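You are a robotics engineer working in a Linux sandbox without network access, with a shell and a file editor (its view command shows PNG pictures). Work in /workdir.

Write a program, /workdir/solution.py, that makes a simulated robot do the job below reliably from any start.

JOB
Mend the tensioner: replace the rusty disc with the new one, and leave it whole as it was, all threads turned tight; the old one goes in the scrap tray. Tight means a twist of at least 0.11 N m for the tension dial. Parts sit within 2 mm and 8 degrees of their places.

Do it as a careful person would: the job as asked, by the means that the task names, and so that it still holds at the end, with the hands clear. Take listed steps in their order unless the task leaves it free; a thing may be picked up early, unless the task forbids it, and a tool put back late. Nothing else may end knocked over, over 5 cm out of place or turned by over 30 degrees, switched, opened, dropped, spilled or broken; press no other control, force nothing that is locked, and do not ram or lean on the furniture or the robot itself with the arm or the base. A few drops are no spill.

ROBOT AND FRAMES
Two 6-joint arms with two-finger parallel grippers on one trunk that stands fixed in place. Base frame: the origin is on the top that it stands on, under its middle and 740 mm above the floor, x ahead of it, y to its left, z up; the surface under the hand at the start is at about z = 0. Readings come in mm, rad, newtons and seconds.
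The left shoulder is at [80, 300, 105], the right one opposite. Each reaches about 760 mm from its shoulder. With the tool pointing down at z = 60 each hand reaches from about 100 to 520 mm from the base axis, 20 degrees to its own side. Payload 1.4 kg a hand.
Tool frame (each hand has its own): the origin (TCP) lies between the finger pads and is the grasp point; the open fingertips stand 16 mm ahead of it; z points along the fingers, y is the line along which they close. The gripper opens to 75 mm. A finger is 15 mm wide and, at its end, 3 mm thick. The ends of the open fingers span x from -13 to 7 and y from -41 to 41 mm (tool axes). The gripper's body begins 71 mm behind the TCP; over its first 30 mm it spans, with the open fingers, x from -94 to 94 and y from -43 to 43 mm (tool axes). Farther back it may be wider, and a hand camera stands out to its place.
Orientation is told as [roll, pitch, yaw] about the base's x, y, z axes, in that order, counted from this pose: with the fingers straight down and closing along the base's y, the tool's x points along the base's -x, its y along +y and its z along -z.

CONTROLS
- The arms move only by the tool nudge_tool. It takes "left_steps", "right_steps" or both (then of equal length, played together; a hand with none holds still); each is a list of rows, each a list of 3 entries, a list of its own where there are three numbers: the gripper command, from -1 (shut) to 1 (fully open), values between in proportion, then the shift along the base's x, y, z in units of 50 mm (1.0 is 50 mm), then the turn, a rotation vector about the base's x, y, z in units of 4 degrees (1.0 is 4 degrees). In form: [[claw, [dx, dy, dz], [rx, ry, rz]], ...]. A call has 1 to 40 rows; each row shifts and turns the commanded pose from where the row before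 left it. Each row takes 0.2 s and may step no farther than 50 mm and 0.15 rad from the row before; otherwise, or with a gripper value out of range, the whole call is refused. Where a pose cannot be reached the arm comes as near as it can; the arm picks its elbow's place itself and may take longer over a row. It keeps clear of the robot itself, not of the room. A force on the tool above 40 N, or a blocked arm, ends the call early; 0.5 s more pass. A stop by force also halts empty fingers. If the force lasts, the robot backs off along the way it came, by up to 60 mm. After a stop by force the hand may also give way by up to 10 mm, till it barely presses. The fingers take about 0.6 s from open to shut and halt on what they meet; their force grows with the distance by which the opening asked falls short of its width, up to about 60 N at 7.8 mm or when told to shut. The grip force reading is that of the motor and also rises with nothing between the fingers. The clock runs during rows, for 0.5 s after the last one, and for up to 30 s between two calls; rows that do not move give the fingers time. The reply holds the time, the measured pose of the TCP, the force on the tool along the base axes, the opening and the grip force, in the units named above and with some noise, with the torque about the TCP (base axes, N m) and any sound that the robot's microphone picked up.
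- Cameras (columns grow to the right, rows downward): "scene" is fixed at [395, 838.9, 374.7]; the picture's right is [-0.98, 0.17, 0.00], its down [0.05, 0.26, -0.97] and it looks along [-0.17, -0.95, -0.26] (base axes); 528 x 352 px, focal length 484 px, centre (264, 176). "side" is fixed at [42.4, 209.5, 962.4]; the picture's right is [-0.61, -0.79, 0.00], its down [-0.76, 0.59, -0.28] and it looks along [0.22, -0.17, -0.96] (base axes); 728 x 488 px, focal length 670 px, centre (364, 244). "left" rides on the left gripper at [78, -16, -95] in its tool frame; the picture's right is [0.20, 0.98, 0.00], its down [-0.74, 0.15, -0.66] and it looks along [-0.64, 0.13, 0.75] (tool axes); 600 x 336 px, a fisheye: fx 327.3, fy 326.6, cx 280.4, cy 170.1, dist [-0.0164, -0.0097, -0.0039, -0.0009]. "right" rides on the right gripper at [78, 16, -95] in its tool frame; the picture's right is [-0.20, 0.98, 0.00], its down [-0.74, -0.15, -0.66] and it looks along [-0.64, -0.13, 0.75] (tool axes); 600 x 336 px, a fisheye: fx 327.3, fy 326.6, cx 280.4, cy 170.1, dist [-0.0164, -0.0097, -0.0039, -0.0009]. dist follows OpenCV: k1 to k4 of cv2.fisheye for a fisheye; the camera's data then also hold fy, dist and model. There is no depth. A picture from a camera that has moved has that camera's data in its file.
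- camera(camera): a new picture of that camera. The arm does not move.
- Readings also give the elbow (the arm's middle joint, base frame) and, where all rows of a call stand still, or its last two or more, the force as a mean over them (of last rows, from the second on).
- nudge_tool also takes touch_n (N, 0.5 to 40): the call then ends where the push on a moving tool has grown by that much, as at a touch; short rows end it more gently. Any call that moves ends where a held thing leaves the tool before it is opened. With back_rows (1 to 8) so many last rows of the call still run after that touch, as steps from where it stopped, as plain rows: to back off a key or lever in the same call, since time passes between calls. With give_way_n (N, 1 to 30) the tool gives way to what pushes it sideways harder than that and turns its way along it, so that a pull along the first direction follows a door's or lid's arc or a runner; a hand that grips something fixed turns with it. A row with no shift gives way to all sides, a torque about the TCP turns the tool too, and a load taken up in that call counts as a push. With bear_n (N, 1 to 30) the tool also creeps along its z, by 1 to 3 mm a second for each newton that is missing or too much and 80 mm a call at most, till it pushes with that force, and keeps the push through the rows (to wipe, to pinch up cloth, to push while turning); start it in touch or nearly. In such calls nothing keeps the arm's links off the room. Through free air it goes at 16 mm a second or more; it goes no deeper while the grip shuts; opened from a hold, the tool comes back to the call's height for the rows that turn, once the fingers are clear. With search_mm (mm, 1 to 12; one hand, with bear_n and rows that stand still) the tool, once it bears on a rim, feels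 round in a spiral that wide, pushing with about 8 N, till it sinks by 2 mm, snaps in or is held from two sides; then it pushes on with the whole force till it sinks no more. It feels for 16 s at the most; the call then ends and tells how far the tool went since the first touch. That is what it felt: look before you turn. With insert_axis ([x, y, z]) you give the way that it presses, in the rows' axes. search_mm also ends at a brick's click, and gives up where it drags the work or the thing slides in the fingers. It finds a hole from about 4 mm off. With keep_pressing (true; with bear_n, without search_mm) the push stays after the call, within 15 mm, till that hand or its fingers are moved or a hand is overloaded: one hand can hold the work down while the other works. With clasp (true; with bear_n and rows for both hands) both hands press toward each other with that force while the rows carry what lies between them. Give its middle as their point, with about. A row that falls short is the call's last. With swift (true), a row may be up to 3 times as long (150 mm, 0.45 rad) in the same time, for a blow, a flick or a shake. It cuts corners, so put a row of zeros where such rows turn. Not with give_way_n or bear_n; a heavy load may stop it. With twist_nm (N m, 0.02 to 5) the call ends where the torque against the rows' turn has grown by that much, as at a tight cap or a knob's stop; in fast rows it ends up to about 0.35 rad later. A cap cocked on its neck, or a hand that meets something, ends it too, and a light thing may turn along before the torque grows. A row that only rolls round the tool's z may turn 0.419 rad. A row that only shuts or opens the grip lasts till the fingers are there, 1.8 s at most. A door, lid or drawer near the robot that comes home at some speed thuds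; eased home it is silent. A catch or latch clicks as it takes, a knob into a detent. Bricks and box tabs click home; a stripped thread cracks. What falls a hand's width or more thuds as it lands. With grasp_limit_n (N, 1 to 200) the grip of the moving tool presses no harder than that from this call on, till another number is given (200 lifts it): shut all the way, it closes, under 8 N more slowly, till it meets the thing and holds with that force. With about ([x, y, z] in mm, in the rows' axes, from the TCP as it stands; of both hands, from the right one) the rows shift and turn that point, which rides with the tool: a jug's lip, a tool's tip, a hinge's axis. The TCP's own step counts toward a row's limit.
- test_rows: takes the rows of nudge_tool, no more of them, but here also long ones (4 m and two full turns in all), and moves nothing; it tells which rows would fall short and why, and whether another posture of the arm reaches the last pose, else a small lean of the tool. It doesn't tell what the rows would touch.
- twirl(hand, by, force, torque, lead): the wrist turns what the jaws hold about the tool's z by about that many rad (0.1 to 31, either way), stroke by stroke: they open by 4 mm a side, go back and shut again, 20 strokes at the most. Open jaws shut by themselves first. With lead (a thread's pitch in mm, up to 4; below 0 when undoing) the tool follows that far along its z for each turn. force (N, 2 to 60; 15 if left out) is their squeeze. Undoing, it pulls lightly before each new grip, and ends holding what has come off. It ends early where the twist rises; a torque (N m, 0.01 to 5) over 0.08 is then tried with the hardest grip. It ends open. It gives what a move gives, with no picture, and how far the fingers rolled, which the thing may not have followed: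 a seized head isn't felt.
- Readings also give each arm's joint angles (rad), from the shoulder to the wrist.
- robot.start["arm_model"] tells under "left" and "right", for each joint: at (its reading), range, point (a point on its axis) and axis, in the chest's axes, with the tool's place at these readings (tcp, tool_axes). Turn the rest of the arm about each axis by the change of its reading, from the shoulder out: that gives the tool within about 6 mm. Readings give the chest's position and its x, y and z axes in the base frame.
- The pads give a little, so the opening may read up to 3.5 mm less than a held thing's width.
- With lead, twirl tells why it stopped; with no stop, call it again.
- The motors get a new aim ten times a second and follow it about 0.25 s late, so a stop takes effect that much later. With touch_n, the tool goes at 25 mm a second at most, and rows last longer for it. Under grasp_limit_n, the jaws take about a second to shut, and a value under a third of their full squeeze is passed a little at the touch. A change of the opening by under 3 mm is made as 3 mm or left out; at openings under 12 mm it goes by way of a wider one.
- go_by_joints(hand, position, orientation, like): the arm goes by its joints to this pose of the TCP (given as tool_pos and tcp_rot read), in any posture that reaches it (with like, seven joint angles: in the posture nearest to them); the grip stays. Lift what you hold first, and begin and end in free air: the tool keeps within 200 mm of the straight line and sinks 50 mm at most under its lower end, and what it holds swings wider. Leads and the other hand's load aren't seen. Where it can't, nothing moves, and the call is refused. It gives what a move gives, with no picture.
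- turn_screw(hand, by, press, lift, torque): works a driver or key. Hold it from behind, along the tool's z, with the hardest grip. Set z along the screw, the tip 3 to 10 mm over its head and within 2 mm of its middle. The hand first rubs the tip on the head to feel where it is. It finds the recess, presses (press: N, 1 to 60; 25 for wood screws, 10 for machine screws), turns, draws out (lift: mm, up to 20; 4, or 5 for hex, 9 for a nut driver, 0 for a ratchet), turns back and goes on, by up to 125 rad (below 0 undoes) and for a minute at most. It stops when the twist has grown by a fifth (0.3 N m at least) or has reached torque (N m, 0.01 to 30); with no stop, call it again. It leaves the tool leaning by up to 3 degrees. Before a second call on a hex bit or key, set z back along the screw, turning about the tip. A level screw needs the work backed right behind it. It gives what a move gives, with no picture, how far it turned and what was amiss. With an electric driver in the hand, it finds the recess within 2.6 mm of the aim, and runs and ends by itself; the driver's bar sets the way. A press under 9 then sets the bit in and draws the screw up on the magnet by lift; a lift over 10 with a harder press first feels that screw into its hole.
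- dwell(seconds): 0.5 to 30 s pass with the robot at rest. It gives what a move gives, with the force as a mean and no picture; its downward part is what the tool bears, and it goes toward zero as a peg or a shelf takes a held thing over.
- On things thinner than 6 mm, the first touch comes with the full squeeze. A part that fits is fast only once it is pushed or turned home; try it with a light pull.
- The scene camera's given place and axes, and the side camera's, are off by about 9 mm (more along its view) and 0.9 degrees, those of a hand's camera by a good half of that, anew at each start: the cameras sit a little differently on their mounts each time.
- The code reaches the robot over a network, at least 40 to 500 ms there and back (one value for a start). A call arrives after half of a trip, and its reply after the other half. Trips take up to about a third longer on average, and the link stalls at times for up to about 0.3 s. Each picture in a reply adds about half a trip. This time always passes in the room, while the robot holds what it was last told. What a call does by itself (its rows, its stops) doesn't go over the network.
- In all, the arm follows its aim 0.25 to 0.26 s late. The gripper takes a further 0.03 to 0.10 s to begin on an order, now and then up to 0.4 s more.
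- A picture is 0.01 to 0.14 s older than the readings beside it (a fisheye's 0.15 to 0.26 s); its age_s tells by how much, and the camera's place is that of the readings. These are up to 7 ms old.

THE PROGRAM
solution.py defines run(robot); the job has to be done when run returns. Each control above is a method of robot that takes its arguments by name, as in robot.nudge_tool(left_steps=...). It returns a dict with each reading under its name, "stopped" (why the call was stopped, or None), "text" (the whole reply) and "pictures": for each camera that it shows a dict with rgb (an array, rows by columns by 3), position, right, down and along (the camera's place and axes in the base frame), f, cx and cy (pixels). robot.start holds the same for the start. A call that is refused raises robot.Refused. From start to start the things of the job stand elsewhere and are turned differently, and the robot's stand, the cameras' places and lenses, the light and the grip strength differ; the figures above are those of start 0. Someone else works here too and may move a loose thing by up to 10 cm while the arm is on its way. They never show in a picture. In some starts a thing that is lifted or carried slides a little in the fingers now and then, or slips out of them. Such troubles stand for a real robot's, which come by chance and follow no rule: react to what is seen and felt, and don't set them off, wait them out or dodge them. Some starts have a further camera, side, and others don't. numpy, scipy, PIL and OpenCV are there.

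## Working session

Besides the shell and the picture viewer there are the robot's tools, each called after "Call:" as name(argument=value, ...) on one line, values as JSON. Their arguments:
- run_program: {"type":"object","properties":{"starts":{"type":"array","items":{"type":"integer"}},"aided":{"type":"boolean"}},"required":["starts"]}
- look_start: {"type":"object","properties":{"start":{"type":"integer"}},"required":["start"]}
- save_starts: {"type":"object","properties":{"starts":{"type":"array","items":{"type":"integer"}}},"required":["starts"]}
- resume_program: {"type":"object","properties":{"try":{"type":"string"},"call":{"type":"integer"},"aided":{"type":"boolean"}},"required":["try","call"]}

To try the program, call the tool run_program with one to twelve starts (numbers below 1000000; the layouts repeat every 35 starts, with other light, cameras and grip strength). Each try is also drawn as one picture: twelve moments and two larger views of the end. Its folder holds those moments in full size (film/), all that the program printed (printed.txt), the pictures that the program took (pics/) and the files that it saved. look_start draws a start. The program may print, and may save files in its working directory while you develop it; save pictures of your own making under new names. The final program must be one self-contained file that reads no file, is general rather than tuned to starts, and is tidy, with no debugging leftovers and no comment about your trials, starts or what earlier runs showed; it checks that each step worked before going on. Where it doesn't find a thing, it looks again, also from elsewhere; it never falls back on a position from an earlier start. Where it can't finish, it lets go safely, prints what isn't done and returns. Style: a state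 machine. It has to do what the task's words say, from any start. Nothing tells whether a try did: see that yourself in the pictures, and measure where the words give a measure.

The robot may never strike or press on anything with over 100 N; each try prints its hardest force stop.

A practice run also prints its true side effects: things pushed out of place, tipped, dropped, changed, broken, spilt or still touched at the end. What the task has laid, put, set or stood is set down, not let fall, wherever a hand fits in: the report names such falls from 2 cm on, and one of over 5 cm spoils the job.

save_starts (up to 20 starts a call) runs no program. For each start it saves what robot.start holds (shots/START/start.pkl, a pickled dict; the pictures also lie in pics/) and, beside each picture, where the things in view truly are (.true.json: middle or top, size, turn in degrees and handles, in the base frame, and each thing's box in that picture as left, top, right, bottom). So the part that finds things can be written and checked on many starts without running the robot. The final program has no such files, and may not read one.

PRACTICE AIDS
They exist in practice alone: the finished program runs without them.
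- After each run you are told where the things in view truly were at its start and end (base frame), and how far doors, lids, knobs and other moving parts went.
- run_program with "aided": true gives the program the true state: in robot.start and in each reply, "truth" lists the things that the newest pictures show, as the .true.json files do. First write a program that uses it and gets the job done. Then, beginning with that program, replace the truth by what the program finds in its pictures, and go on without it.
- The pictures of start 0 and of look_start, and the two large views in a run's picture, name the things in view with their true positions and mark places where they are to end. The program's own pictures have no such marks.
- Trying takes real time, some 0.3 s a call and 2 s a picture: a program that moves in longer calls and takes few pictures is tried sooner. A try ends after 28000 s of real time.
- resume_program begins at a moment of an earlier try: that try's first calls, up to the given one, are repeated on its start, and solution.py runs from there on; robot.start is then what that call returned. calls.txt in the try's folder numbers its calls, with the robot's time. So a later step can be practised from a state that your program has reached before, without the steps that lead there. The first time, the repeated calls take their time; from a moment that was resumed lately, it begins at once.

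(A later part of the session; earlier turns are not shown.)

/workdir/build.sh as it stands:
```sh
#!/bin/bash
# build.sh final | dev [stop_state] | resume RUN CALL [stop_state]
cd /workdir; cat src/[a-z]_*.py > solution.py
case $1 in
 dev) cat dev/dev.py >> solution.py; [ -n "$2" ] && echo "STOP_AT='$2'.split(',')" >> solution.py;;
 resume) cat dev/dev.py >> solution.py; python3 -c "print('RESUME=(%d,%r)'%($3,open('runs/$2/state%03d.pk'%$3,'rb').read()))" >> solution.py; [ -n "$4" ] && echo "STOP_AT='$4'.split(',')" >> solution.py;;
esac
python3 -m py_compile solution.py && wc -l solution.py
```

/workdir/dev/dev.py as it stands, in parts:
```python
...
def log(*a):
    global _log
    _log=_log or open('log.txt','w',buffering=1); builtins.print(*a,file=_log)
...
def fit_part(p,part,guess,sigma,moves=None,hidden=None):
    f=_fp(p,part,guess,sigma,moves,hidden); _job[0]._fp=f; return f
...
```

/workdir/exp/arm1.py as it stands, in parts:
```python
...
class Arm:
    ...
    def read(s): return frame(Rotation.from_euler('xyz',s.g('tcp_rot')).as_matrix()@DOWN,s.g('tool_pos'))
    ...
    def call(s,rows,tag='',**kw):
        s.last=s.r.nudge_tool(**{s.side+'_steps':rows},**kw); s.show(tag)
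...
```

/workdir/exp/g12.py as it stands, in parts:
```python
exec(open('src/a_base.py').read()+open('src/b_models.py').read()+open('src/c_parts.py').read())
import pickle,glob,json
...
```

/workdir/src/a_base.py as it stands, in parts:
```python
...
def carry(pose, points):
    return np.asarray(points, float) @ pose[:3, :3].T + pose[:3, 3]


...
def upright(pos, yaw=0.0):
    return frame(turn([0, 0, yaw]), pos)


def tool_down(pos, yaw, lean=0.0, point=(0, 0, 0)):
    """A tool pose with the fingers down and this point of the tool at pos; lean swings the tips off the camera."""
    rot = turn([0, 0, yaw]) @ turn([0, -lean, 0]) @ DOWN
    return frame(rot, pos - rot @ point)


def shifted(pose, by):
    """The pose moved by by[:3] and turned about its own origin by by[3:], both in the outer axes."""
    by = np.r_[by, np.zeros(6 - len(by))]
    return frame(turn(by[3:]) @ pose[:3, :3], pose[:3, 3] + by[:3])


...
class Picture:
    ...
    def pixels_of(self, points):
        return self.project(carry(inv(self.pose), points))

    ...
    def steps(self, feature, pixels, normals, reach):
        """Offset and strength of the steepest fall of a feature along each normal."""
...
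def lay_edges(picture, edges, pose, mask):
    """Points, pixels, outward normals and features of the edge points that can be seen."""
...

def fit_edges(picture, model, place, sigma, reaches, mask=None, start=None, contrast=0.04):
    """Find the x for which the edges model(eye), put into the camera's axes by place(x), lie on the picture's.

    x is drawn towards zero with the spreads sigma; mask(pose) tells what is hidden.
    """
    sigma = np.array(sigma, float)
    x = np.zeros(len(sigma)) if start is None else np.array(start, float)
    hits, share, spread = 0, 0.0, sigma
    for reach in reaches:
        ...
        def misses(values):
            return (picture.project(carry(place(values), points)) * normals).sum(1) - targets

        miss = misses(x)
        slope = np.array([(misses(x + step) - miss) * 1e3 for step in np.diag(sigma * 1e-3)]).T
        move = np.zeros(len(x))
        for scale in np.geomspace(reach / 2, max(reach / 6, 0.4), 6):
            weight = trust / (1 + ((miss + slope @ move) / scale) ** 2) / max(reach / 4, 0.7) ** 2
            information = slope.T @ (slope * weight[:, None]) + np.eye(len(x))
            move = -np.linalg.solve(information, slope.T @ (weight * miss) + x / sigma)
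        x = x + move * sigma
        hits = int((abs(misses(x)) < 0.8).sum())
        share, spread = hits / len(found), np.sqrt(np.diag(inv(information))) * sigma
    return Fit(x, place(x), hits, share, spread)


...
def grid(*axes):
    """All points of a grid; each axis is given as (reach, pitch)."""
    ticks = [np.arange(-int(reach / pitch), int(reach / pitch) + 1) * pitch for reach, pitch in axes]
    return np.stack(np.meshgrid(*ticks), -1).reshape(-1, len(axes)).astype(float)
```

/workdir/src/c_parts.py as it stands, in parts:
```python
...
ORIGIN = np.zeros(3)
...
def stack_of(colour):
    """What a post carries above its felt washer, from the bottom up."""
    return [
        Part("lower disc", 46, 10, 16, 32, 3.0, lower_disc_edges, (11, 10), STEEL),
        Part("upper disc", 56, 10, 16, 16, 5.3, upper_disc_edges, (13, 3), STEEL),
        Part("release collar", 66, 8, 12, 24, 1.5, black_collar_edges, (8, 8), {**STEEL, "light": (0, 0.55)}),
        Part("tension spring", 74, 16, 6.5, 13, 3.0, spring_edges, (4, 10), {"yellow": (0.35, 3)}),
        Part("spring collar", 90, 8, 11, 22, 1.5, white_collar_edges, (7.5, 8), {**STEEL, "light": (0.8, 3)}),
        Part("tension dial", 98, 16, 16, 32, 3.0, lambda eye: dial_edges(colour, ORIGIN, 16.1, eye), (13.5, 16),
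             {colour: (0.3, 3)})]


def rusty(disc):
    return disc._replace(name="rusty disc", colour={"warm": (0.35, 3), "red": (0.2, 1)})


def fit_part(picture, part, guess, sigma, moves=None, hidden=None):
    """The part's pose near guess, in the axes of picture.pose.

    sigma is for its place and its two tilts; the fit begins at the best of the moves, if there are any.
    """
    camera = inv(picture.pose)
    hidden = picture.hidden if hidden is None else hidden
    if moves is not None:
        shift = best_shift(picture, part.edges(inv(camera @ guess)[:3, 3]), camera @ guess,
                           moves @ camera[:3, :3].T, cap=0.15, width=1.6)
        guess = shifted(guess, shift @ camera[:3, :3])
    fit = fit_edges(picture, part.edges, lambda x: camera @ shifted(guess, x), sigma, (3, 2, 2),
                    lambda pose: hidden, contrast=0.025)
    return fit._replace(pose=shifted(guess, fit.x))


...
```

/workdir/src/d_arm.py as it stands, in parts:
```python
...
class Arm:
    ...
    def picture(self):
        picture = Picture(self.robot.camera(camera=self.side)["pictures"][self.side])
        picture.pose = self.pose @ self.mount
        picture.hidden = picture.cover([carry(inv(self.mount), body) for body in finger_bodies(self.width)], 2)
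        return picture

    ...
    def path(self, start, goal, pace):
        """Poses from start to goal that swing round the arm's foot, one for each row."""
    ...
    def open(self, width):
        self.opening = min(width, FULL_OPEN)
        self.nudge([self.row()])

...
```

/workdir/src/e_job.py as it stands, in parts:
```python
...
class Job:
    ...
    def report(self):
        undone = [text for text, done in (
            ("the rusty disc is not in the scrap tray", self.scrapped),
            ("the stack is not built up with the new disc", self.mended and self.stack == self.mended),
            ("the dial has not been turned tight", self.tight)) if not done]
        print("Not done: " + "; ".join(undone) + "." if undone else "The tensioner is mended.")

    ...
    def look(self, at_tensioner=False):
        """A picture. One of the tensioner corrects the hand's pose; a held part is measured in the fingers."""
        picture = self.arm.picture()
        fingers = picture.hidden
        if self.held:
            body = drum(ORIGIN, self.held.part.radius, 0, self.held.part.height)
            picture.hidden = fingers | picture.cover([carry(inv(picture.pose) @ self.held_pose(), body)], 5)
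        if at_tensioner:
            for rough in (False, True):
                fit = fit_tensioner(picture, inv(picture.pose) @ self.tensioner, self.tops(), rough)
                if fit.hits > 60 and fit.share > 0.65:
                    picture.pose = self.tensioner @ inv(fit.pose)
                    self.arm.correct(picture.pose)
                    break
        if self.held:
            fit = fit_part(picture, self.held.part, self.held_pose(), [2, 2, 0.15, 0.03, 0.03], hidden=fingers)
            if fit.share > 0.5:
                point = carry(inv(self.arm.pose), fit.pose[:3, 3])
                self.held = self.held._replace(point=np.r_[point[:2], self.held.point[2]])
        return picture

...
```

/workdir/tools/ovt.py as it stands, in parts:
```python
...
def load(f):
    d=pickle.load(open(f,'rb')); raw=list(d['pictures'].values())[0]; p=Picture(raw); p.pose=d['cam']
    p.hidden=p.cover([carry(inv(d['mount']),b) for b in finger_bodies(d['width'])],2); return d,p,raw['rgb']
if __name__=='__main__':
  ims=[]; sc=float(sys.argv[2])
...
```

View /workdir/runs/014_start21/film.png

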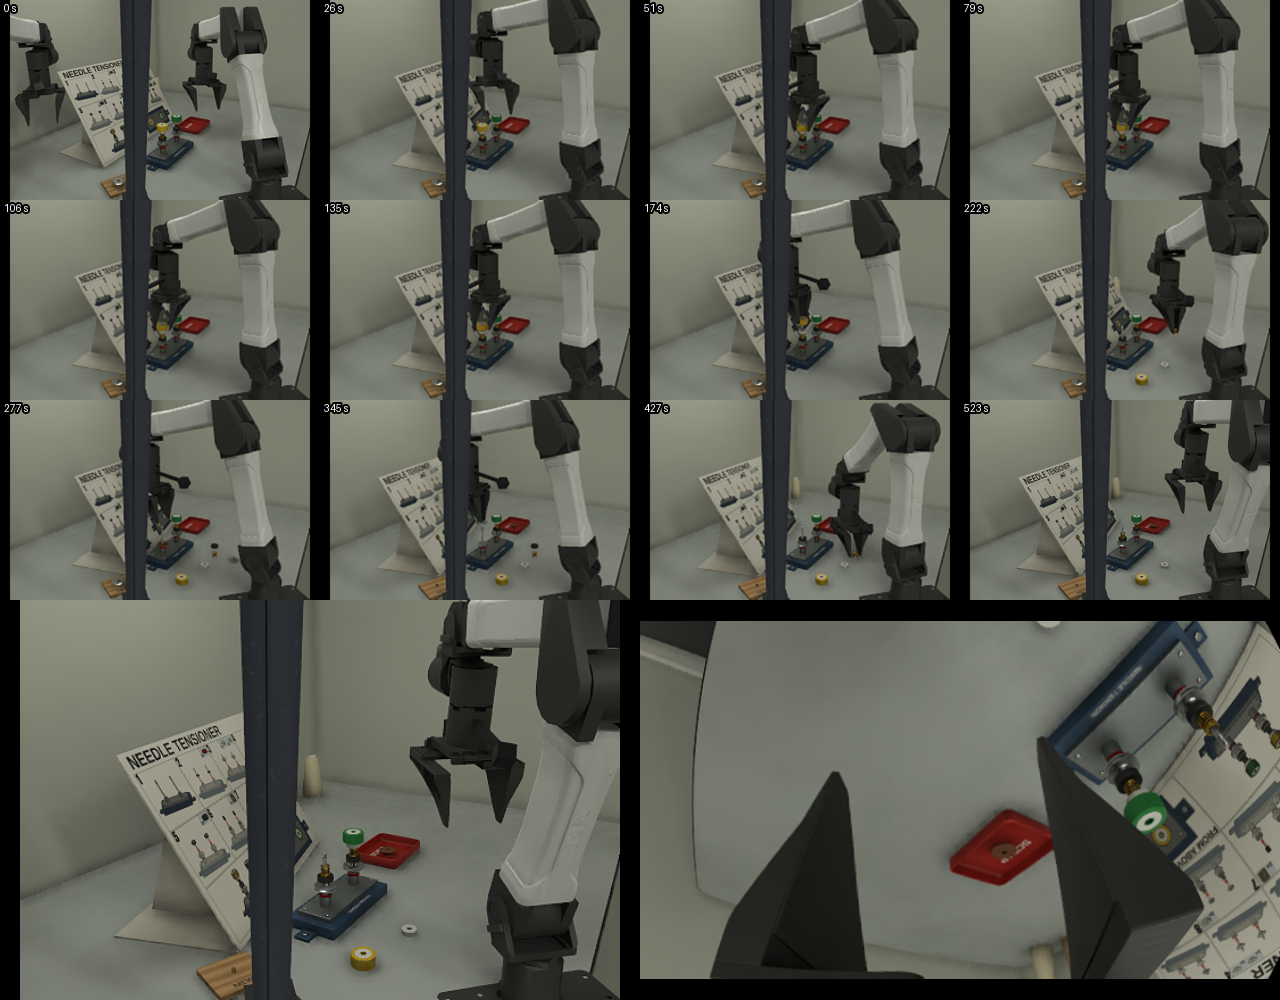

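```bash
cd /workdir && cat > tools/lg.sh <<'E'
#!/bin/bash
# lg.sh RUN FROM TO : compact log between call numbers
awk -v a=$2 -v b=$3 '{ if (match($0,/#[0-9]+/)) c=substr($0,RSTART+1,RLENGTH-1)+0; if (c>=a && c<=b) print }' /workdir/runs/$1/log.txt | sed -E 's/ t[0-9.]+ [lr] / /; s/ Tz [-0-9.]+//; s/row ([0-9]+) \((left|right) hand\): /STOP\1 /; s/the force on the tool changed.*//; s/ trim \[[^]]*\]\[[^]]*\]//; s/ +/ /g; s/\[ /[/g; s/touch_n/tn/; s/grasp_limit_n/gl/' | cut -c1-200
E
chmod +x tools/lg.sh; tools/lg.sh 014_start21 218 345
```

```text
 #218 n39 [292.1 -102.7 63.5] tilt [0.2 0.5] F [0.8, 0.7, -0.4] w 30.0 tn=3.0 STOP38 
 #219 look tens 151 tcp-post [2.17 1.15 63.78] held 21/0.47 pt [1.23 -0.42 18.93] dz 0.00 tilt [-0.2 0.5] rel [1.42 0.29 44.84]
 #220 n1 [294.1 -105.2 63.3] tilt [-0.3 0.7] F [0.3, 0.5, 0.3] w 46.0 
 #221 n9 [294.8 -105.2 138.5] tilt [-0.6 0.5] F [0.2, 0.9, -0.5] w 46.0 
== PICK at call 221 upper disc
 stance [243.04 -309.61 1.53] [-20. 0.]
 #223 n14 [247.7 -311.8 70. ] tilt [0.1 -0.6] F [0.2, -0.7, -0.3] w 52.0 
 #224 look
 find upper disc [243.04 -309.61 1.53] 25 -> [242.54 -310.23 1.29] (41, 0.93)
 #225 n6 [240.2 -310.9 27.9] tilt [0.2 0.1] F [0.0, 0.4, 0.2] w 52.0 
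 #226 look
 find upper disc [242.54 -310.23 1.53] 8 -> [243.02 -309.83 1.27] (28, 0.64)
 #227 n4 [242.1 -308.9 23.6] tilt [-0.3 0.2] F [-0.1, 0.0, 1.1] w 52.0 tn=6.0 
 #228 look
 find upper disc [243.02 -309.83 1.53] 8 -> [243.22 -309.11 1.13] (34, 0.77)
 #229 n2 [244.3 -309.5 23. ] tilt [0.2 0.1] F [-0.2, -0.1, 0.9] w 52.0 tn=6.0 
 #230 look
 find upper disc [243.22 -309.11 1.53] 8 -> [243.3 -309.33 1.13] (41, 0.93)
 #231 n1 [244.4 -309.2 23.1] tilt [0.1 0.1] F [-0.1, -0.7, -0.3] w 15.0 gl=28.0 
 #232 n4 [244.1 -309.9 41.6] tilt [0. 0.] F [-0.2, 0.1, 0.5] w 15.0 
== PUT_ON at call 232 upper disc
 #233 n15 [291.3 -104.6 142.6] tilt [0.1 0.3] F [0.2, -1.0, -0.8] w 15.0 
 #234 look tens 179 tcp-post [-0.9 2.18 142.76] held 25/0.81 pt [0.95 -0.33 21.54] dz -0.03 tilt [-2.5 3.2] rel [-1.26 1.32 121.21]
 #235 n3 [291.2 -105.1 137.8] tilt [-0. -0.4] F [-0.3, 0.2, 0.1] w 15.0 
 #236 look tens 175 tcp-post [-0.55 1.36 137.61] held 24/0.77 pt [0.69 -0.32 21.54] dz -0.02 tilt [-1.7 2. ] rel [-0.86 0.53 116.08]
 #237 n2 [292.9 -104.7 133.9] tilt [0.1 -0. ] F [0.0, -0.4, 0.8] w 15.0 
 #238 look tens 172 tcp-post [1.54 0.97 133.72] held 24/0.77 pt [0.68 -0.3 21.54] dz -0.02 tilt [-1.4 2.1] rel [1.26 0.28 112.18]
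 #239 n2 [291.8 -105.6 131.6] tilt [0. -0.2] F [0.2, 0.3, 0.1] w 15.0 
 #240 look tens 175 tcp-post [0.45 -0.02 131.62] held 21/0.68 pt [0.41 -0.32 21.54] dz 0.00 tilt [-0.3 0.3] rel [0.34 -0.61 110.08]
 #241 n2 [291.3 -105.3 131.8] tilt [-0.2 -0.1] F [-1.1, 0.3, 0.5] w 15.0 
 #242 look tens 172 tcp-post [0.27 0.33 131.76] held 21/0.68 pt [0.5 -0.33 21.54] dz -0.00 tilt [-0.7 0.8] rel [0.07 -0.28 110.22]
 #243 n32 [291.9 -104.4 78.6] tilt [0.3 0.4] F [0.2, -0.2, 0.2] w 15.0 tn=3.0 STOP30 
 #244 look tens 168 tcp-post [0.87 0.29 78.74] held 17/0.53 pt [0.79 -0.29 21.54] dz -0.02 tilt [-0.4 1.1] rel [0.43 -0.25 57.19]
 #245 n1 [291.7 -106.1 79. ] tilt [-0.5 0.6] F [0.4, 0.0, -0.1] w 30.0 
 #246 n8 [292. -105.1 139.2] tilt [-0.7 0.4] F [-0.7, -0.7, 0.3] w 30.0 
== PICK at call 246 release collar
 stance [338.71 -285.57 -0. ] [0. 0.]
 #248 n12 [341. -286.7 63.1] tilt [0.3 -0.2] F [-0.7, -0.9, 0.5] w 43.9 
 #249 look
 find release collar [338.71 -285.57 -0. ] 25 -> [339.09 -288.93 -0.2 ] (36, 0.9)
 #250 n6 [338. -287.6 25.2] tilt [-0.1 -0.1] F [1.0, -0.8, -0.4] w 43.9 
 #251 look
 find release collar [339.09 -288.93 -0. ] 8 -> None (36, 0.9)
 #252 n6 [336.5 -287.8 67. ] tilt [-0.4 0. ] F [0.4, 0.3, -0.4] w 43.9 
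== SEARCH at call 252 release collar
 #254 n6 [301.1 -306. 149.1] tilt [0.1 -0. ] F [0.1, -0.5, -0.7] w 75.0 
 #255 look
 find release collar [339.09 -288.93 -0. ] 150 -> [350.45 -337.21 -0.08] (11, 0.28)
== PICK at call 255 release collar
 stance [350.45 -337.21 -0.08] [0. 0.]
 #257 n7 [353.2 -337.6 67.2] tilt [0.5 -0.1] F [0.3, 0.3, 0.3] w 43.2 
 #258 look
 find release collar [350.45 -337.21 -0.08] 25 -> [351.32 -337.08 -0.26] (34, 0.85)
 #259 n6 [351.4 -337.7 22.7] tilt [-0.2 0.1] F [0.7, 0.5, 0.0] w 43.2 
 #260 look
 find release collar [351.32 -337.08 -0.08] 8 -> [351.84 -336.36 -0.4 ] (29, 0.72)
 #261 n3 [352.4 -336.9 17. ] tilt [0. 0.] F [-0.9, -0.2, 1.1] w 43.2 tn=6.0 
 #262 look
 find release collar [351.84 -336.36 -0.08] 8 -> [351.63 -335.31 -0.41] (27, 0.68)
 #263 n2 [352.7 -335.1 17.1] tilt [0. 0.] F [-0.2, 0.0, -0.3] w 43.2 tn=6.0 
 #264 look
 find release collar [351.63 -335.31 -0.08] 8 -> [351.95 -334.85 -0.4 ] (27, 0.68)
 #265 n1 [352.5 -334.4 16.9] tilt [-0.1 -0.2] F [1.3, -1.3, 0.0] w 22.5 gl=28.0 
 #266 n4 [351.1 -334.7 34.5] tilt [-0.4 -0.1] F [-0.5, 0.1, 0.4] w 22.5 
== PUT_ON at call 266 release collar
 #267 n15 [292.8 -105.4 141.4] tilt [-0.2 0.4] F [1.0, -0.6, 0.2] w 22.5 
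 #268 look tens 180 tcp-post [1.12 1.16 141.39] held 17/0.81 pt [0.97 0.11 16.94] dz -0.04 tilt [-1.2 2.1] rel [0.32 0.7 124.45]
 #269 n3 [291. -105.1 130.1] tilt [-0. -0.] F [0.5, 0.8, 0.3] w 22.5 
 #270 look tens 179 tcp-post [0.16 -0.26 130.03] held 17/0.77 pt [1.12 -0.19 16.94] dz -0.04 tilt [-1.1 1.9] rel [-0.59 -1.14 113.09]
 #271 n2 [291.6 -105.4 130.1] tilt [0. 0.] F [0.8, 0.2, -0.8] w 22.5 
 #272 look tens 180 tcp-post [0.74 0.25 129.93] held 17/0.81 pt [0.9 0.09 16.94] dz -0.04 tilt [-1.2 2. ] rel [0.01 -0.24 112.98]
 #273 n28 [291.6 -104.9 83.7] tilt [0.2 0.4] F [-0.9, 0.5, 0.4] w 22.5 tn=3.0 STOP27 
 #274 look tens 179 tcp-post [0.5 -0.05 83.67] held 11/0.48 pt [0.9 0.09 16.94] dz -0.02 tilt [-0.9 1.2] rel [-0.25 -0.44 66.72]
 #275 n1 [292. -105.9 82.6] tilt [-0.1 0. ] F [-0.1, 0.0, 0.6] w 38.5 
 #276 n7 [292.5 -107.9 137. ] tilt [-0.3 -0.3] F [-1.0, -0.6, -2.0] w 38.5 
== PICK at call 276 tension spring
 stance [278.13 -262.05 0.42] [0. 0.]
 #278 n11 [282.9 -259.8 67.8] tilt [0.7 0.1] F [0.4, 0.1, 0.7] w 33.4 
 #279 look
 find tension spring [278.13 -262.05 0.42] 25 -> [277.96 -262.84 0.35] (19, 0.68)
 #280 n6 [276.8 -263.3 27.1] tilt [0.4 0.1] F [1.1, 0.0, -0.2] w 33.4 
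 #281 look
 find tension spring [277.96 -262.84 0.42] 8 -> [278.27 -263.32 0.33] (22, 0.79)
 #282 n4 [276.2 -262.8 17.7] tilt [-0.7 -0.2] F [0.5, 0.2, 0.0] w 33.4 tn=6.0 
 #283 look
 find tension spring [278.27 -263.32 0.42] 8 -> [278.52 -262.43 0.25] (19, 0.68)
 #284 n3 [278. -261.7 17.8] tilt [-0.2 -0.1] F [0.8, -0.2, -1.3] w 33.4 tn=6.0 
 #285 look
 find tension spring [278.52 -262.43 0.42] 8 -> None (16, 0.57)
 #286 n7 [279.2 -262.5 70.3] tilt [-0.1 -0.1] F [0.2, -0.2, -0.1] w 33.4 
== SEARCH at call 286 tension spring
 #288 n7 [243.9 -285.7 151.9] tilt [-0.1 -0.1] F [-0.8, -0.1, -0.6] w 74.8 
 #289 look
 find tension spring [185.17 20.18 10.06] 22 -> None (9, 0.32)
 find tension spring [278.52 -262.43 0.42] 150 -> [277.34 -264.95 0.39] (25, 0.89)
== PICK at call 289 tension spring
 stance [277.34 -264.95 0.39] [0. 0.]
 #291 n7 [278.2 -263. 65.8] tilt [0.5 0.2] F [0.4, 0.1, -0.2] w 31.9 
 #292 look
 find tension spring [277.34 -264.95 0.39] 25 -> [278.16 -262.75 0.33] (20, 0.71)
 #293 n6 [279.5 -263.5 25.2] tilt [-0.1 0.1] F [0.4, -0.2, -0.3] w 31.9 
 #294 look
 find tension spring [278.16 -262.75 0.39] 8 -> [278.29 -263.2 0.33] (18, 0.64)
 #295 n3 [278.8 -263.2 18.2] tilt [0. 0.] F [-0.4, -0.2, 0.4] w 31.9 tn=6.0 
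 #296 look
 find tension spring [278.29 -263.2 0.39] 8 -> [278.31 -262.72 0.3 ] (18, 0.64)
 #297 n2 [278.1 -262.9 18.6] tilt [-0.1 -0. ] F [-0.4, 0.3, -0.9] w 31.9 tn=6.0 
 #298 look
 find tension spring [278.31 -262.72 0.39] 8 -> [278.44 -262.61 0.29] (18, 0.64)
 #299 n2 [278.1 -262.9 18.6] tilt [-0.1 -0. ] F [0.3, 0.2, -0.5] w 31.9 tn=6.0 
 #300 look
 find tension spring [278.44 -262.61 0.39] 8 -> [278.39 -262.55 0.29] (20, 0.71)
 #301 n2 [279. -262.1 19.1] tilt [-0. 0.] F [-1.3, 0.3, 0.1] w 31.9 tn=6.0 
 #302 look
 find tension spring [278.39 -262.55 0.39] 8 -> None (17, 0.61)
 #303 n7 [279.1 -261.4 68.1] tilt [-0. 0.] F [-0.4, 1.1, -0.4] w 31.9 
== SEARCH at call 303 tension spring
 #305 n7 [241. -284.7 151.8] tilt [-0. -0.] F [0.1, -0.4, -0.4] w 74.8 
 #306 look
 find tension spring [183.14 20.58 10.07] 22 -> None (9, 0.32)
 find tension spring [278.39 -262.55 0.42] 150 -> [277.77 -264.32 0.39] (19, 0.68)
== PICK at call 306 tension spring
 stance [277.77 -264.32 0.39] [0. 0.]
 #308 n7 [281.3 -264. 67.4] tilt [0.6 0.1] F [-0.2, 0.5, 1.0] w 31.8 
 #309 look
 find tension spring [277.77 -264.32 0.39] 25 -> [278.17 -263.36 0.34] (20, 0.71)
 #310 n6 [280.7 -263.8 25. ] tilt [-0.1 -0. ] F [0.3, 0.2, -0.8] w 31.8 
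 #311 look
 find tension spring [278.17 -263.36 0.39] 8 -> [278.16 -263.05 0.29] (22, 0.79)
 #312 n4 [277.4 -262.9 19.3] tilt [-0.4 -0. ] F [0.6, -0.3, 0.1] w 31.8 tn=6.0 
 #313 look
 find tension spring [278.16 -263.05 0.39] 8 -> [278.2 -262.25 0.27] (19, 0.68)
 #314 n2 [278.2 -262.2 18.7] tilt [-0.1 -0. ] F [-1.8, 0.6, -0.3] w 31.8 tn=6.0 
 #315 look
 find tension spring [278.2 -262.25 0.39] 8 -> [278.17 -262.17 0.28] (19, 0.68)
 #316 n1 [278.1 -261.7 18.2] tilt [-0.1 -0. ] F [0.0, -0.1, 0.4] w 12.2 gl=28.0 
 #317 n4 [277.7 -261.7 36.9] tilt [-0.2 -0. ] F [0.0, -0.2, -0.7] w 12.2 
== PUT_ON at call 317 tension spring
 #318 n12 [291.3 -107. 144.4] tilt [0.3 0.2] F [-0.3, -0.3, 0.7] w 12.2 
 #319 look tens 180 tcp-post [-0.74 -0.22 144.99] held 6/0.55 pt [-0.14 0.85 17.76] dz -0.01 tilt [0.1 -0.5] rel [-1.04 0.58 127.23]
 #320 n4 [291. -106.1 131.4] tilt [-0. -0.] F [0.8, -0.2, 0.5] w 12.2 
 #321 look tens 183 tcp-post [-0.17 -0.16 131.21] held 5/0.45 pt [-0.14 0.85 17.76] dz -0.01 tilt [0.1 -0.6] rel [-0.61 0.53 113.44]
 #322 n2 [291.6 -105.6 130.5] tilt [0. -0.1] F [0.2, 0.6, -0.2] w 12.2 
 #323 look tens 182 tcp-post [0.08 0.04 130.79] held 5/0.45 pt [-0.14 0.85 17.76] dz -0.01 tilt [0.1 -0.6] rel [-0.36 0.73 113.02]
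 #324 n2 [292. -106.4 127. ] tilt [-0. -0.] F [0.7, 0.5, 0.1] w 12.2 
 #325 look tens 176 tcp-post [0.08 -0.2 126.51] held 6/0.55 pt [0.07 1.05 17.76] dz -0.01 tilt [0.2 -0.6] rel [-0.66 0.58 108.75]
 #326 n2 [291.5 -106.1 128.6] tilt [-0. 0.1] F [-1.4, -1.0, -0.6] w 12.2 
 #327 look tens 173 tcp-post [0.64 -0.45 128.85] held 6/0.55 pt [0.03 1.03 17.76] dz -0.01 tilt [0.1 -0.6] rel [-0.02 0.36 111.09]
 #328 n24 [290.8 -105.8 92.7] tilt [-0.5 0.7] F [0.3, 1.2, 0.4] w 12.2 tn=3.0 STOP22 
 #329 look tens 192 tcp-post [-0.36 -0.79 92.29] held 7/0.70 pt [0.13 0.56 17.76] dz -0.00 tilt [0.2 -0.1] rel [-1.02 -0.2 74.54]
 #330 n1 [291.3 -106.9 92.4] tilt [-0.3 0.5] F [-0.7, 0.5, 0.8] w 27.1 
 #331 n6 [292.7 -107.1 139. ] tilt [-0.3 0.5] F [-0.4, -0.4, 0.6] w 27.1 
== PICK at call 331 spring collar
 stance [230.62 -214.12 0.64] [-20. 0.]
 #333 n10 [232.4 -214.1 67.3] tilt [0.2 -0.2] F [-0.4, -0.6, 0.9] w 42.1 
 #334 look
 find spring collar [230.62 -214.12 0.64] 25 -> [230.08 -214.69 0.55] (34, 0.65)
 #335 n6 [229.9 -214.7 23. ] tilt [0. -0.2] F [-0.1, 0.1, 0.9] w 42.1 
 #336 look
 find spring collar [230.08 -214.69 0.64] 8 -> None (34, 0.65)
 #337 n6 [229.7 -215.4 65.1] tilt [-0.3 -0.3] F [0.4, 1.0, 0.2] w 42.1 
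== SEARCH at call 337 spring collar
 #339 n7 [205.2 -245.3 150.5] tilt [-0.1 0.2] F [-0.1, -1.1, 0.2] w 75.0 
 #340 look
 find spring collar [174.55 26.03 10.06] 22 -> None (11, 0.21)
 find spring collar [230.08 -214.69 0.64] 150 -> [229.22 -216.18 0.63] (8, 0.22)
== PICK at call 340 spring collar
 stance [229.22 -216.18 0.63] [-20. 0.]
 #342 n6 [229.6 -216.8 67.2] tilt [0.3 0.1] F [-0.2, 0.0, -0.5] w 42.0 
 #343 look
 find spring collar [229.22 -216.18 0.63] 25 -> [229.95 -214.1 0.54] (37, 0.71)
 #344 n6 [230.5 -213.3 23.6] tilt [0.1 0. ] F [0.0, -0.9, 0.4] w 42.0 
 #345 look
 find spring collar [229.95 -214.1 0.63] 8 -> None (37, 0.71)
```

```bash
cd /workdir && cat > tools/ovp.py <<'E'
# crops round a part:  ovp.py out cols RUN call[:part name] ...   (part: the held one or the one named, at places[name])
import sys; sys.path.insert(0,'/workdir/tools')
from ovt import *
def parts(colour='yellow'):
    S=stack_of(colour); return {p.name:p for p in S+[rusty(S[0]),S[0]._replace(name='new disc')]}
def draw(p,rgb,part,pose,sc=4,half=50,mark=True,label=''):
    cam=inv(p.pose)@pose
    pts,px,n,ft=lay_edges(p,part.edges(inv(cam)[:3,3]),cam,p.hidden)
    c=p.pixels_of(carry(pose,[0,0,part.height/2])).round().astype(int); lo=np.clip(c-half,0,np.array(p.shape[::-1])-2*half)
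    crop=rgb[lo[1]:lo[1]+2*half,lo[0]:lo[0]+2*half,::-1]/255.
    im=cv2.resize((255*np.clip(crop/np.percentile(rgb,98)*255*.95,0,1)**0.7).astype(np.uint8),None,fx=sc,fy=sc,interpolation=cv2.INTER_CUBIC)
    if mark:
      for k in set(ft):
        s=ft==k; o,st=p.steps(k,px[s],n[s],2)
        for q,oo,ss in zip(px[s],o,st):
            cv2.circle(im,tuple(((q+.5-lo)*sc).astype(int)),1,(0,255,0) if ss>.025 and abs(oo)<.8 else (0,0,255) if ss>.025 else (255,0,255),-1)
    cv2.putText(im,label,(5,15),0,0.5,(0,255,255),1)
    return im
def sheet(out,ims,cols):
    while len(ims)%cols: ims.append(np.zeros_like(ims[0]))
    cv2.imwrite(out,np.vstack([np.hstack(ims[r*cols:(r+1)*cols]) for r in range(len(ims)//cols)]))
if __name__=='__main__':
  ims=[]
  for a in sys.argv[4:]:
    c,_,name=a.partition(':'); d,p,rgb=load(f'runs/{sys.argv[3]}/{int(c):03d}.pkl'); P=parts()
    if name:
        name=[n for n in P if name in n][0]; part=P[name]; g=upright(d['places'][name]); fit=fit_part(p,part,g,[3,3,.3,.01,.01],grid((4,1),(4,1),(0,1)))
    else:
        part=P[d['held'][0]]; g=d['pose']@inv(tool_down(ORIGIN,0,d['held'][2],d['held'][1])); fit=fit_part(p,part,g,[2,2,.15,.03,.03])
    ims.append(draw(p,rgb,part,fit.pose,label=f'{c} {fit.hits} {fit.share:.2f}'))
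  sheet(sys.argv[1],ims,int(sys.argv[2]))
E
python3 tools/ovp.py tmp/o.png 4 014_start21 251:release 264:release 285:tension\ spring 302:tension\ spring 334:spring\ collar 336:spring\ collar 226:upper 209:new 215 240 270 321
```

```text
(no output)
```

View /workdir/tmp/o.png

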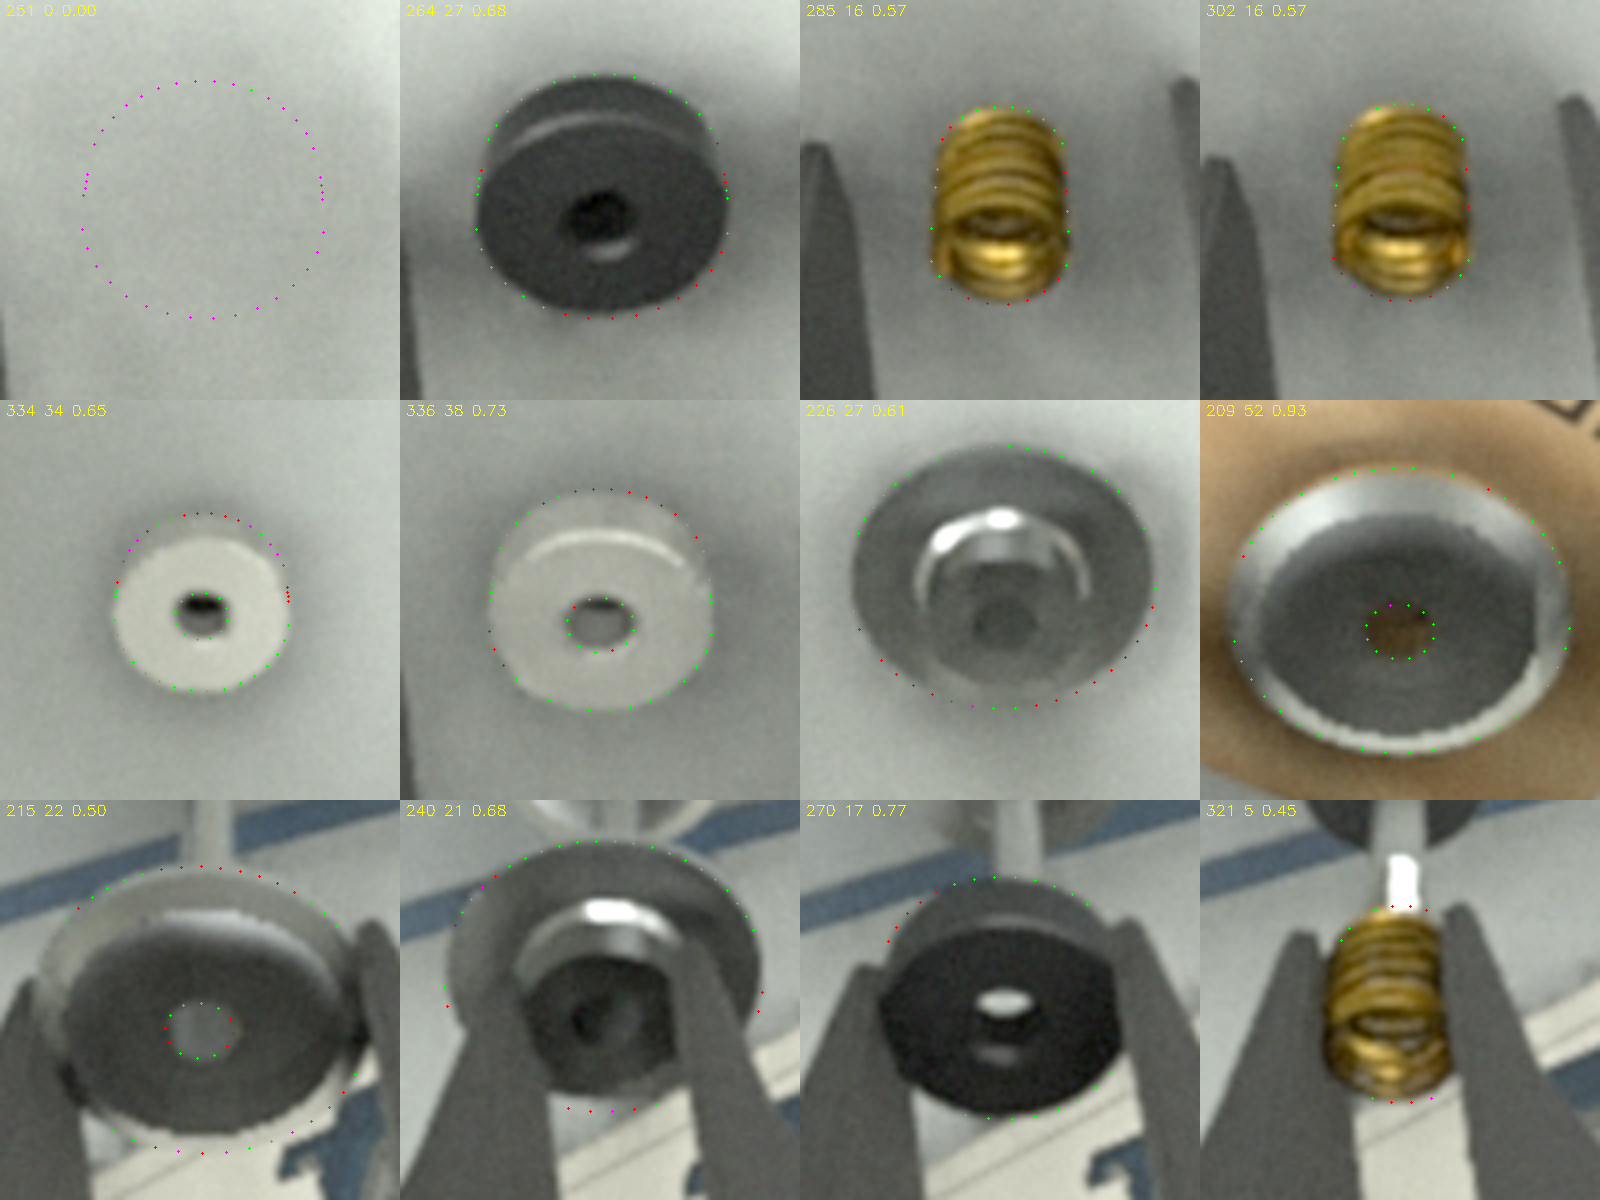

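```bash
cd /workdir && python3 - <<'E'
import re
def sub(f,a,b,n=1):
    s=open(f).read(); assert s.count(a)>=1,(f,a); open(f,'w').write(s.replace(a,b) if n==0 else s.replace(a,b,n))
sub('src/a_base.py',"start=None, contrast=0.04):","start=None, contrast=0.04, tolerance=0.8):")
sub('src/a_base.py',"abs(misses(x)) < 0.8","abs(misses(x)) < tolerance")
sub('src/c_parts.py',"""    fit = fit_edges(picture, part.edges, lambda x: camera @ shifted(guess, x), sigma, (3, 2, 2),
                    lambda pose: hidden, contrast=0.025)""","""    pixels_per_mm = picture.focal[0] / norm((camera @ guess)[:3, 3])
    fit = fit_edges(picture, part.edges, lambda x: camera @ shifted(guess, x), sigma, (3, 2, 2),
                    lambda pose: hidden, contrast=0.025, tolerance=max(0.8, 0.5 * pixels_per_mm))""")
sub('src/c_parts.py','"light": (0.8, 3)','"light": (0.55, 3)')
sub('src/e_job.py',"""                self.held = self.held._replace(point=np.r_[point[:2], self.held.point[2]])""",
"""                point[1:] = point[1] if fit.hits > 15 else 0.0, self.held.point[2]
                self.held = self.held._replace(point=point)""")
E
cat > tools/ed.py <<'E'
def sub(f,a,b,n=1):
    f='/workdir/'+f; s=open(f).read(); assert s.count(a)>=1,(f,a); open(f,'w').write(s.replace(a,b) if n==0 else s.replace(a,b,n))
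E
./build.sh resume 014_start21 331
```

```text
1453 solution.py
```

Call:
resume_program(try="014_start21", call=331, aided=true)

```text
start 21: the program ran to its end; ended at 641 s after 104 calls; force stops 0; side effects: none; picture: runs/015_start21/film.png
truly, at the start (base frame, mm): felt washer middle [292.0, -115.0, 44.0], turned -45.0 degrees; new disc middle [191.0, 21.0, 13.0], turned -72.0 degrees; disc middle [292.0, -115.0, 61.0], turned -45.0 degrees; release collar middle [292.0, -115.0, 70.0], turned -45.0 degrees; tension spring middle [292.0, -115.0, 82.0], turned -45.0 degrees; spring collar middle [292.0, -115.0, 94.0], turned -45.0 degrees; disc middle [351.0, -175.0, 51.0], turned -45.0 degrees; disc middle [351.0, -175.0, 61.0], turned -45.0 degrees; release collar middle [351.0, -175.0, 70.0], turned -45.0 degrees; tension spring middle [351.0, -175.0, 82.0], turned -45.0 degrees; spring collar middle [351.0, -175.0, 94.0], turned -45.0 degrees; tension dial middle [292.0, -115.0, 106.0], turned -45.0 degrees; tension dial middle [351.0, -175.0, 106.0], turned -45.0 degrees; rusty disc middle [292.0, -115.0, 51.0], turned -45.0 degrees; scrap tray top [506.0, -286.0, 4.0], turned -45.0 degrees; scrap tray middle [506.0, -286.0, 10.0], turned -45.0 degrees
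truly, at the end (base frame, mm): 
The tensioner is mended.
```

```bash
cd /workdir; tools/lg.sh 015_start21 345 500 | grep -v "^ find\|look$"
```

```text
 #345 n16 [290.7 -104.9 107.5] tilt [-0.2 -0.2] F [0.9, -0.3, -0.1] w 20.6 tn=3.0 STOP13 
 #346 look tens 180 tcp-post [-0.47 0.58 107.31] held 23/0.70 pt [0.74 0.06 16.85] dz -0.02 tilt [-0.9 0.6] rel [-1.12 0.11 90.46]
 #347 n1 [290.8 -105. 107.3] tilt [-0.1 -0.2] F [-0.4, -1.0, -1.0] w 35.5 
 #348 n5 [290.5 -106. 138.9] tilt [-0.2 -0.3] F [-0.7, 0.4, 0.3] w 35.5 
== PICK at call 348 tension dial
 stance [171.15 -129.96 2.9 ] [0. 0.]
 #350 n10 [171.7 -129.4 69.3] tilt [-0.1 0.4] F [0.8, 0.2, 0.1] w 51.4 
 #352 n6 [171.6 -129.1 28.2] tilt [-0.2 0.2] F [0.0, -0.3, -0.2] w 51.4 
 #354 n4 [171.9 -129.2 22.3] tilt [0.1 -0.2] F [-0.3, 0.0, -0.8] w 51.4 tn=6.0 
 #356 n1 [172.4 -129.8 21.3] tilt [0.1 -0.2] F [-0.2, 0.7, 1.1] w 30.8 gl=28.0 
 #357 n4 [171.6 -131.2 40.1] tilt [-0.1 -0.5] F [-0.4, 0.6, -0.1] w 30.8 
== PUT_ON at call 357 tension dial
 #358 n11 [292.6 -104.5 140.7] tilt [0.4 -0.2] F [0.4, -0.5, -0.8] w 30.8 
 #359 look tens 173 tcp-post [0.44 2.15 141.06] held 39/0.93 pt [1.14 -0.07 18.44] dz -0.08 tilt [-0. -0.5] rel [-0.27 1.29 122.62]
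 #360 n3 [291.4 -103.7 132.4] tilt [-0.1 0.2] F [0.4, 1.0, 0.5] w 30.8 
 #361 look tens 172 tcp-post [0.02 2. 131.99] held 40/0.95 pt [1.14 -0.03 18.44] dz -0.09 tilt [0.1 -0.4] rel [-0.86 1.29 113.54]
 #362 n2 [291.9 -104. 131.7] tilt [-0. 0.2] F [0.0, 0.0, -1.9] w 30.8 
 #363 look tens 175 tcp-post [0.71 1.67 131.66] held 41/0.98 pt [1.15 -0.01 18.44] dz -0.09 tilt [0.1 -0.4] rel [-0.19 0.98 113.21]
 #364 n2 [292.4 -104.9 130. ] tilt [-0.2 0.2] F [0.5, 0.1, -0.4] w 30.8 
 #365 look tens 171 tcp-post [1.23 0.65 130.16] held 41/0.98 pt [1.15 -0.03 18.44] dz -0.08 tilt [0.1 -0.4] rel [0.33 -0.06 111.72]
 #366 n10 [291.6 -106.3 127.7] tilt [-0.3 0.1] F [-0.5, -0.9, -0.1] w 30.8 tn=3.0 STOP4 
 #367 look tens 176 tcp-post [0.2 -0.3 127.62] held 42/1.00 pt [1.11 -0. 18.44] dz -0.08 tilt [0.2 -0.4] rel [-0.73 -0.96 109.18]
 #368 n2 [291.9 -105.6 131.3] tilt [-0. 0.3] F [0.4, -0.3, -1.0] w 30.8 
 #369 look tens 171 tcp-post [0.99 -0.05 131.31] held 42/1.00 pt [1.14 0.02 18.44] dz -0.09 tilt [0.1 -0.3] rel [0.07 -0.66 112.87]
 #370 n2 [292.8 -105.9 133.3] tilt [0.2 -0.4] F [-0.8, -1.0, -0.5] w 30.8 
 #371 look tens 169 tcp-post [2.16 -0.71 133.23] held 42/1.00 pt [1.18 -0.02 18.44] dz -0.08 tilt [0. -0.2] rel [1.37 -1.47 114.78]
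 #372 n2 [292.3 -105.3 132. ] tilt [-0.1 -0.2] F [-0.6, 0.3, 0.3] w 30.8 
 #373 look tens 172 tcp-post [1.07 -0.16 132.17] held 42/1.00 pt [1.16 -0.01 18.44] dz -0.08 tilt [0.1 -0.3] rel [0.17 -1.08 113.74]
 #374 n2 [292.8 -104.6 129.2] tilt [0.1 -0.2] F [0.2, 0.6, 0.1] w 30.8 
 #375 look tens 173 tcp-post [1.17 0.77 128.95] held 42/1.00 pt [1.15 -0.02 18.44] dz -0.08 tilt [0. -0.3] rel [0.28 -0.11 110.51]
 #376 n9 [291.6 -105.3 121.4] tilt [0. 0.] F [-0.9, 1.1, 0.3] w 30.8 tn=3.0 STOP6 
 #377 look tens 170 tcp-post [0.18 0.71 121.54] held 40/0.98 pt [1.37 0.04 18.44] dz -0.08 tilt [-0.2 -0.2] rel [-0.9 -0.14 103.1 ]
 #378 n12 [291.5 -105.5 120.6] tilt [0.3 -0.3] F [-0.2, 0.2, 0.9] w 30.8 
 #379 n1 [291.7 -105.4 120.2] tilt [0.4 -0. ] F [0.3, -0.3, 0.4] w 45.8 
 #380 n3 [292.8 -105.2 140.1] tilt [0.7 0.1] F [0.4, -0.1, -0.8] w 45.8 
== SCREW_ON at call 380 
 #381 n14 [290.3 -106.8 140.7] tilt [-0.2 -0.4] F [0.8, -0.5, 0.0] w 48.8 
 #382 look tens 169 tcp-post [-1.26 -0.6 140.79]
 #383 n4 [292.3 -104.9 123.3] tilt [-0.1 -0.2] F [-1.2, 0.4, -1.5] w 48.8 
 #384 look tens 171 tcp-post [0.9 0.85 123.17]
 #385 n3 [291.4 -104.6 118.3] tilt [-0.1 -0.1] F [0.2, -1.0, -0.7] w 48.8 tn=6.0 
 #386 look tens 171 tcp-post [0.4 0.42 118.38]
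 #387 look tens 169 tcp-post [0.45 0.44 118.4 ]
 rise 3.7760949051206296 56
 #388 n12 [292.3 -105.6 121.3] tilt [-0.6 0.2] F [-0.8, 0.3, 0.0] w 48.8 
 #389 n1 [291.3 -104.8 121.7] tilt [-0.4 0.4] F [-0.2, 0.2, 0.4] w 30.8 gl=14.0 
 #390 n23 [290.8 -105.2 120.2] tilt [0.3 -0.5] F [0.0, -0.8, 0.0] w 30.8 twist_nm=0.1 
 #391 n1 [291.3 -105.5 120.6] tilt [0.2 -0.3] F [-0.3, -0.7, 0.1] w 47.7 
 #392 n23 [291.9 -105.5 121.6] tilt [-0.5 -0.2] F [0.3, -0.5, 0.7] w 47.7 
 #393 n1 [292.1 -106.1 121.3] tilt [-0.4 0. ] F [0.3, -0.8, 0.4] w 31.3 gl=14.0 
 #394 n23 [290.7 -105.4 120.5] tilt [-0.5 0.2] F [-0.2, -0.3, -0.4] w 31.3 twist_nm=0.1 
 #395 n1 [291.7 -105.8 120.8] tilt [0.2 0.2] F [0.4, 0.2, 0.1] w 48.3 
 #396 n23 [291. -107.4 119.6] tilt [-0.3 -0.1] F [-0.4, -0.1, 0.5] w 48.3 
 #397 n1 [292.2 -106.3 120.5] tilt [0.1 0.1] F [0.9, 0.2, 1.5] w 31.2 gl=14.0 
 #398 n23 [290.4 -104.8 119.3] tilt [-0.3 0.1] F [-0.8, 1.4, -0.6] w 31.2 twist_nm=0.1 
 #399 n1 [290.4 -104.9 119.2] tilt [-0.3 0.1] F [-0.2, 0.9, -0.2] w 48.1 
 #400 n23 [292.7 -107.4 120.8] tilt [-0.7 -0. ] F [0.0, -0.4, -0.1] w 48.1 
 #401 n1 [292.8 -107.4 121.4] tilt [-0.4 0.3] F [0.1, -0.3, -0.1] w 30.8 gl=14.0 
 #402 n23 [290.1 -104.8 120.2] tilt [-0.6 0.3] F [0.7, 1.3, 1.0] w 30.8 twist_nm=0.1 
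 #403 n1 [292.2 -107.4 119.9] tilt [-0.4 0.1] F [0.1, -0.1, 0.5] w 47.7 
 #404 n23 [292.1 -106.3 119.6] tilt [-0.7 0.6] F [0.5, 0.4, 1.5] w 47.7 
 #405 n1 [292.3 -106.4 119.6] tilt [-0.7 0.6] F [-1.0, -0.4, -0.6] w 31.0 gl=14.0 
 #406 n23 [290.4 -105.1 118.4] tilt [-0.1 -0.1] F [-0.8, 1.5, -0.1] w 31.0 twist_nm=0.1 
 #407 n1 [291. -105.8 119. ] tilt [0.3 -0.2] F [-0.7, 0.5, -0.2] w 48.0 
 #408 n23 [293.8 -106.3 118.5] tilt [-0.6 -0.1] F [0.4, -0.7, 0.2] w 48.0 
 #409 n1 [292.8 -107.2 119.3] tilt [-0.7 0.1] F [-0.7, -0.3, 0.0] w 31.5 gl=14.0 
 #410 n23 [290.2 -104.8 118.2] tilt [-0.6 0.4] F [-0.9, 0.8, 0.2] w 31.5 twist_nm=0.1 
 #411 n1 [291.6 -106.4 117.7] tilt [-0.2 0. ] F [1.0, 0.1, -0.4] w 48.4 
 #412 n23 [293.5 -106. 118.7] tilt [-0.7 0.2] F [0.0, 0.7, 0.9] w 48.4 
 #413 n1 [292.3 -106.6 119.2] tilt [-0.9 0.2] F [-0.6, -1.1, -0.2] w 30.9 gl=14.0 
 #414 n23 [290.3 -104.8 118.2] tilt [-0. 0.2] F [-0.9, 0.5, -0.3] w 30.8 twist_nm=0.1 
 #415 n1 [291.3 -105.2 117.9] tilt [0.5 0.2] F [0.1, 0.0, 0.0] w 47.9 
 #416 n23 [294.1 -106.7 118.3] tilt [-0.3 0.2] F [0.3, 0.5, 0.1] w 47.9 
 #417 n1 [293.1 -107.6 118. ] tilt [-0.4 0.3] F [-0.3, -1.4, -0.5] w 30.9 gl=14.0 
 #418 n23 [289.8 -104.5 117.2] tilt [-0.8 0. ] F [1.2, 2.6, -0.5] w 30.6 twist_nm=0.1 
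 #419 n1 [290.4 -104.4 117.1] tilt [-0.7 0.1] F [1.2, -0.1, -0.9] w 47.7 
 #420 n23 [295.5 -107.4 118.8] tilt [-0.9 0.5] F [-0.2, 0.9, 0.6] w 47.7 
 #421 n1 [293.9 -108.4 119.1] tilt [-1.3 0.4] F [0.1, 0.4, -0.2] w 31.5 gl=14.0 
 #422 n23 [288.3 -107. 118.7] tilt [-0.6 0.9] F [0.9, 0.6, 0.2] w 31.0 twist_nm=0.1 STOP14 the torque grew by the amount asked; the co
 #423 n1 [288.9 -107.7 118.5] tilt [-0.6 1. ] F [0.0, 0.0, 0.4] w 48.1 
 #424 n3 [290.8 -106.2 118.4] tilt [0. 0.1] F [-0.2, -1.5, 0.2] w 48.1 
 #425 look tens 172 tcp-post [-0.13 -1.05 118.09]
 rise 0.011224736447999817 55
== TIGHTEN at call 425 
 #426 n8 [292.6 -105.2 117. ] tilt [0.1 -0.4] F [1.0, -0.2, 0.6] w 48.1 
 #427 n1 [292. -105.6 117.4] tilt [0.2 -0.3] F [1.6, 1.3, 1.4] w 30.3 gl=36.4 
 #428 n38 [291.7 -105.7 117.1] tilt [-0.1 -1.3] F [-2.2, -0.9, 0.2] w 30.3 twist_nm=0.28 STOP18 the torque grew by the amount asked; the co
 #429 n38 [292. -105.7 117.2] tilt [-0.1 -1.1] F [0.7, -0.1, 0.6] w 30.3 twist_nm=0.28 STOP5 the torque grew by the amount asked; the com
 #430 n1 [291.9 -105.6 117.2] tilt [-0.1 -1.1] F [0.2, 0.1, -0.1] w 48.3 
 #431 n5 [291.8 -106.2 116.8] tilt [-0. -0.4] F [-0.1, -0.3, 0.5] w 48.3 
 #432 look tens 170 tcp-post [-0.31 0.19 116.78]
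 rise -0.07650648369308044 56
== RETREAT at call 432 
 #433 n1 [291. -105.5 116.8] tilt [-0.1 -0.5] F [-0.4, 0.5, 0.1] w 48.3 
 #434 n4 [291.8 -105.6 140.4] tilt [0.1 -0.3] F [-0.3, 0.4, 0.8] w 48.3 
 #435 n11 [235.1 -298.8 169.2] tilt [5.7 0.1] F [-0.1, 0.7, 0.2] w 75.0 
cpu 1.9362432090000001
```

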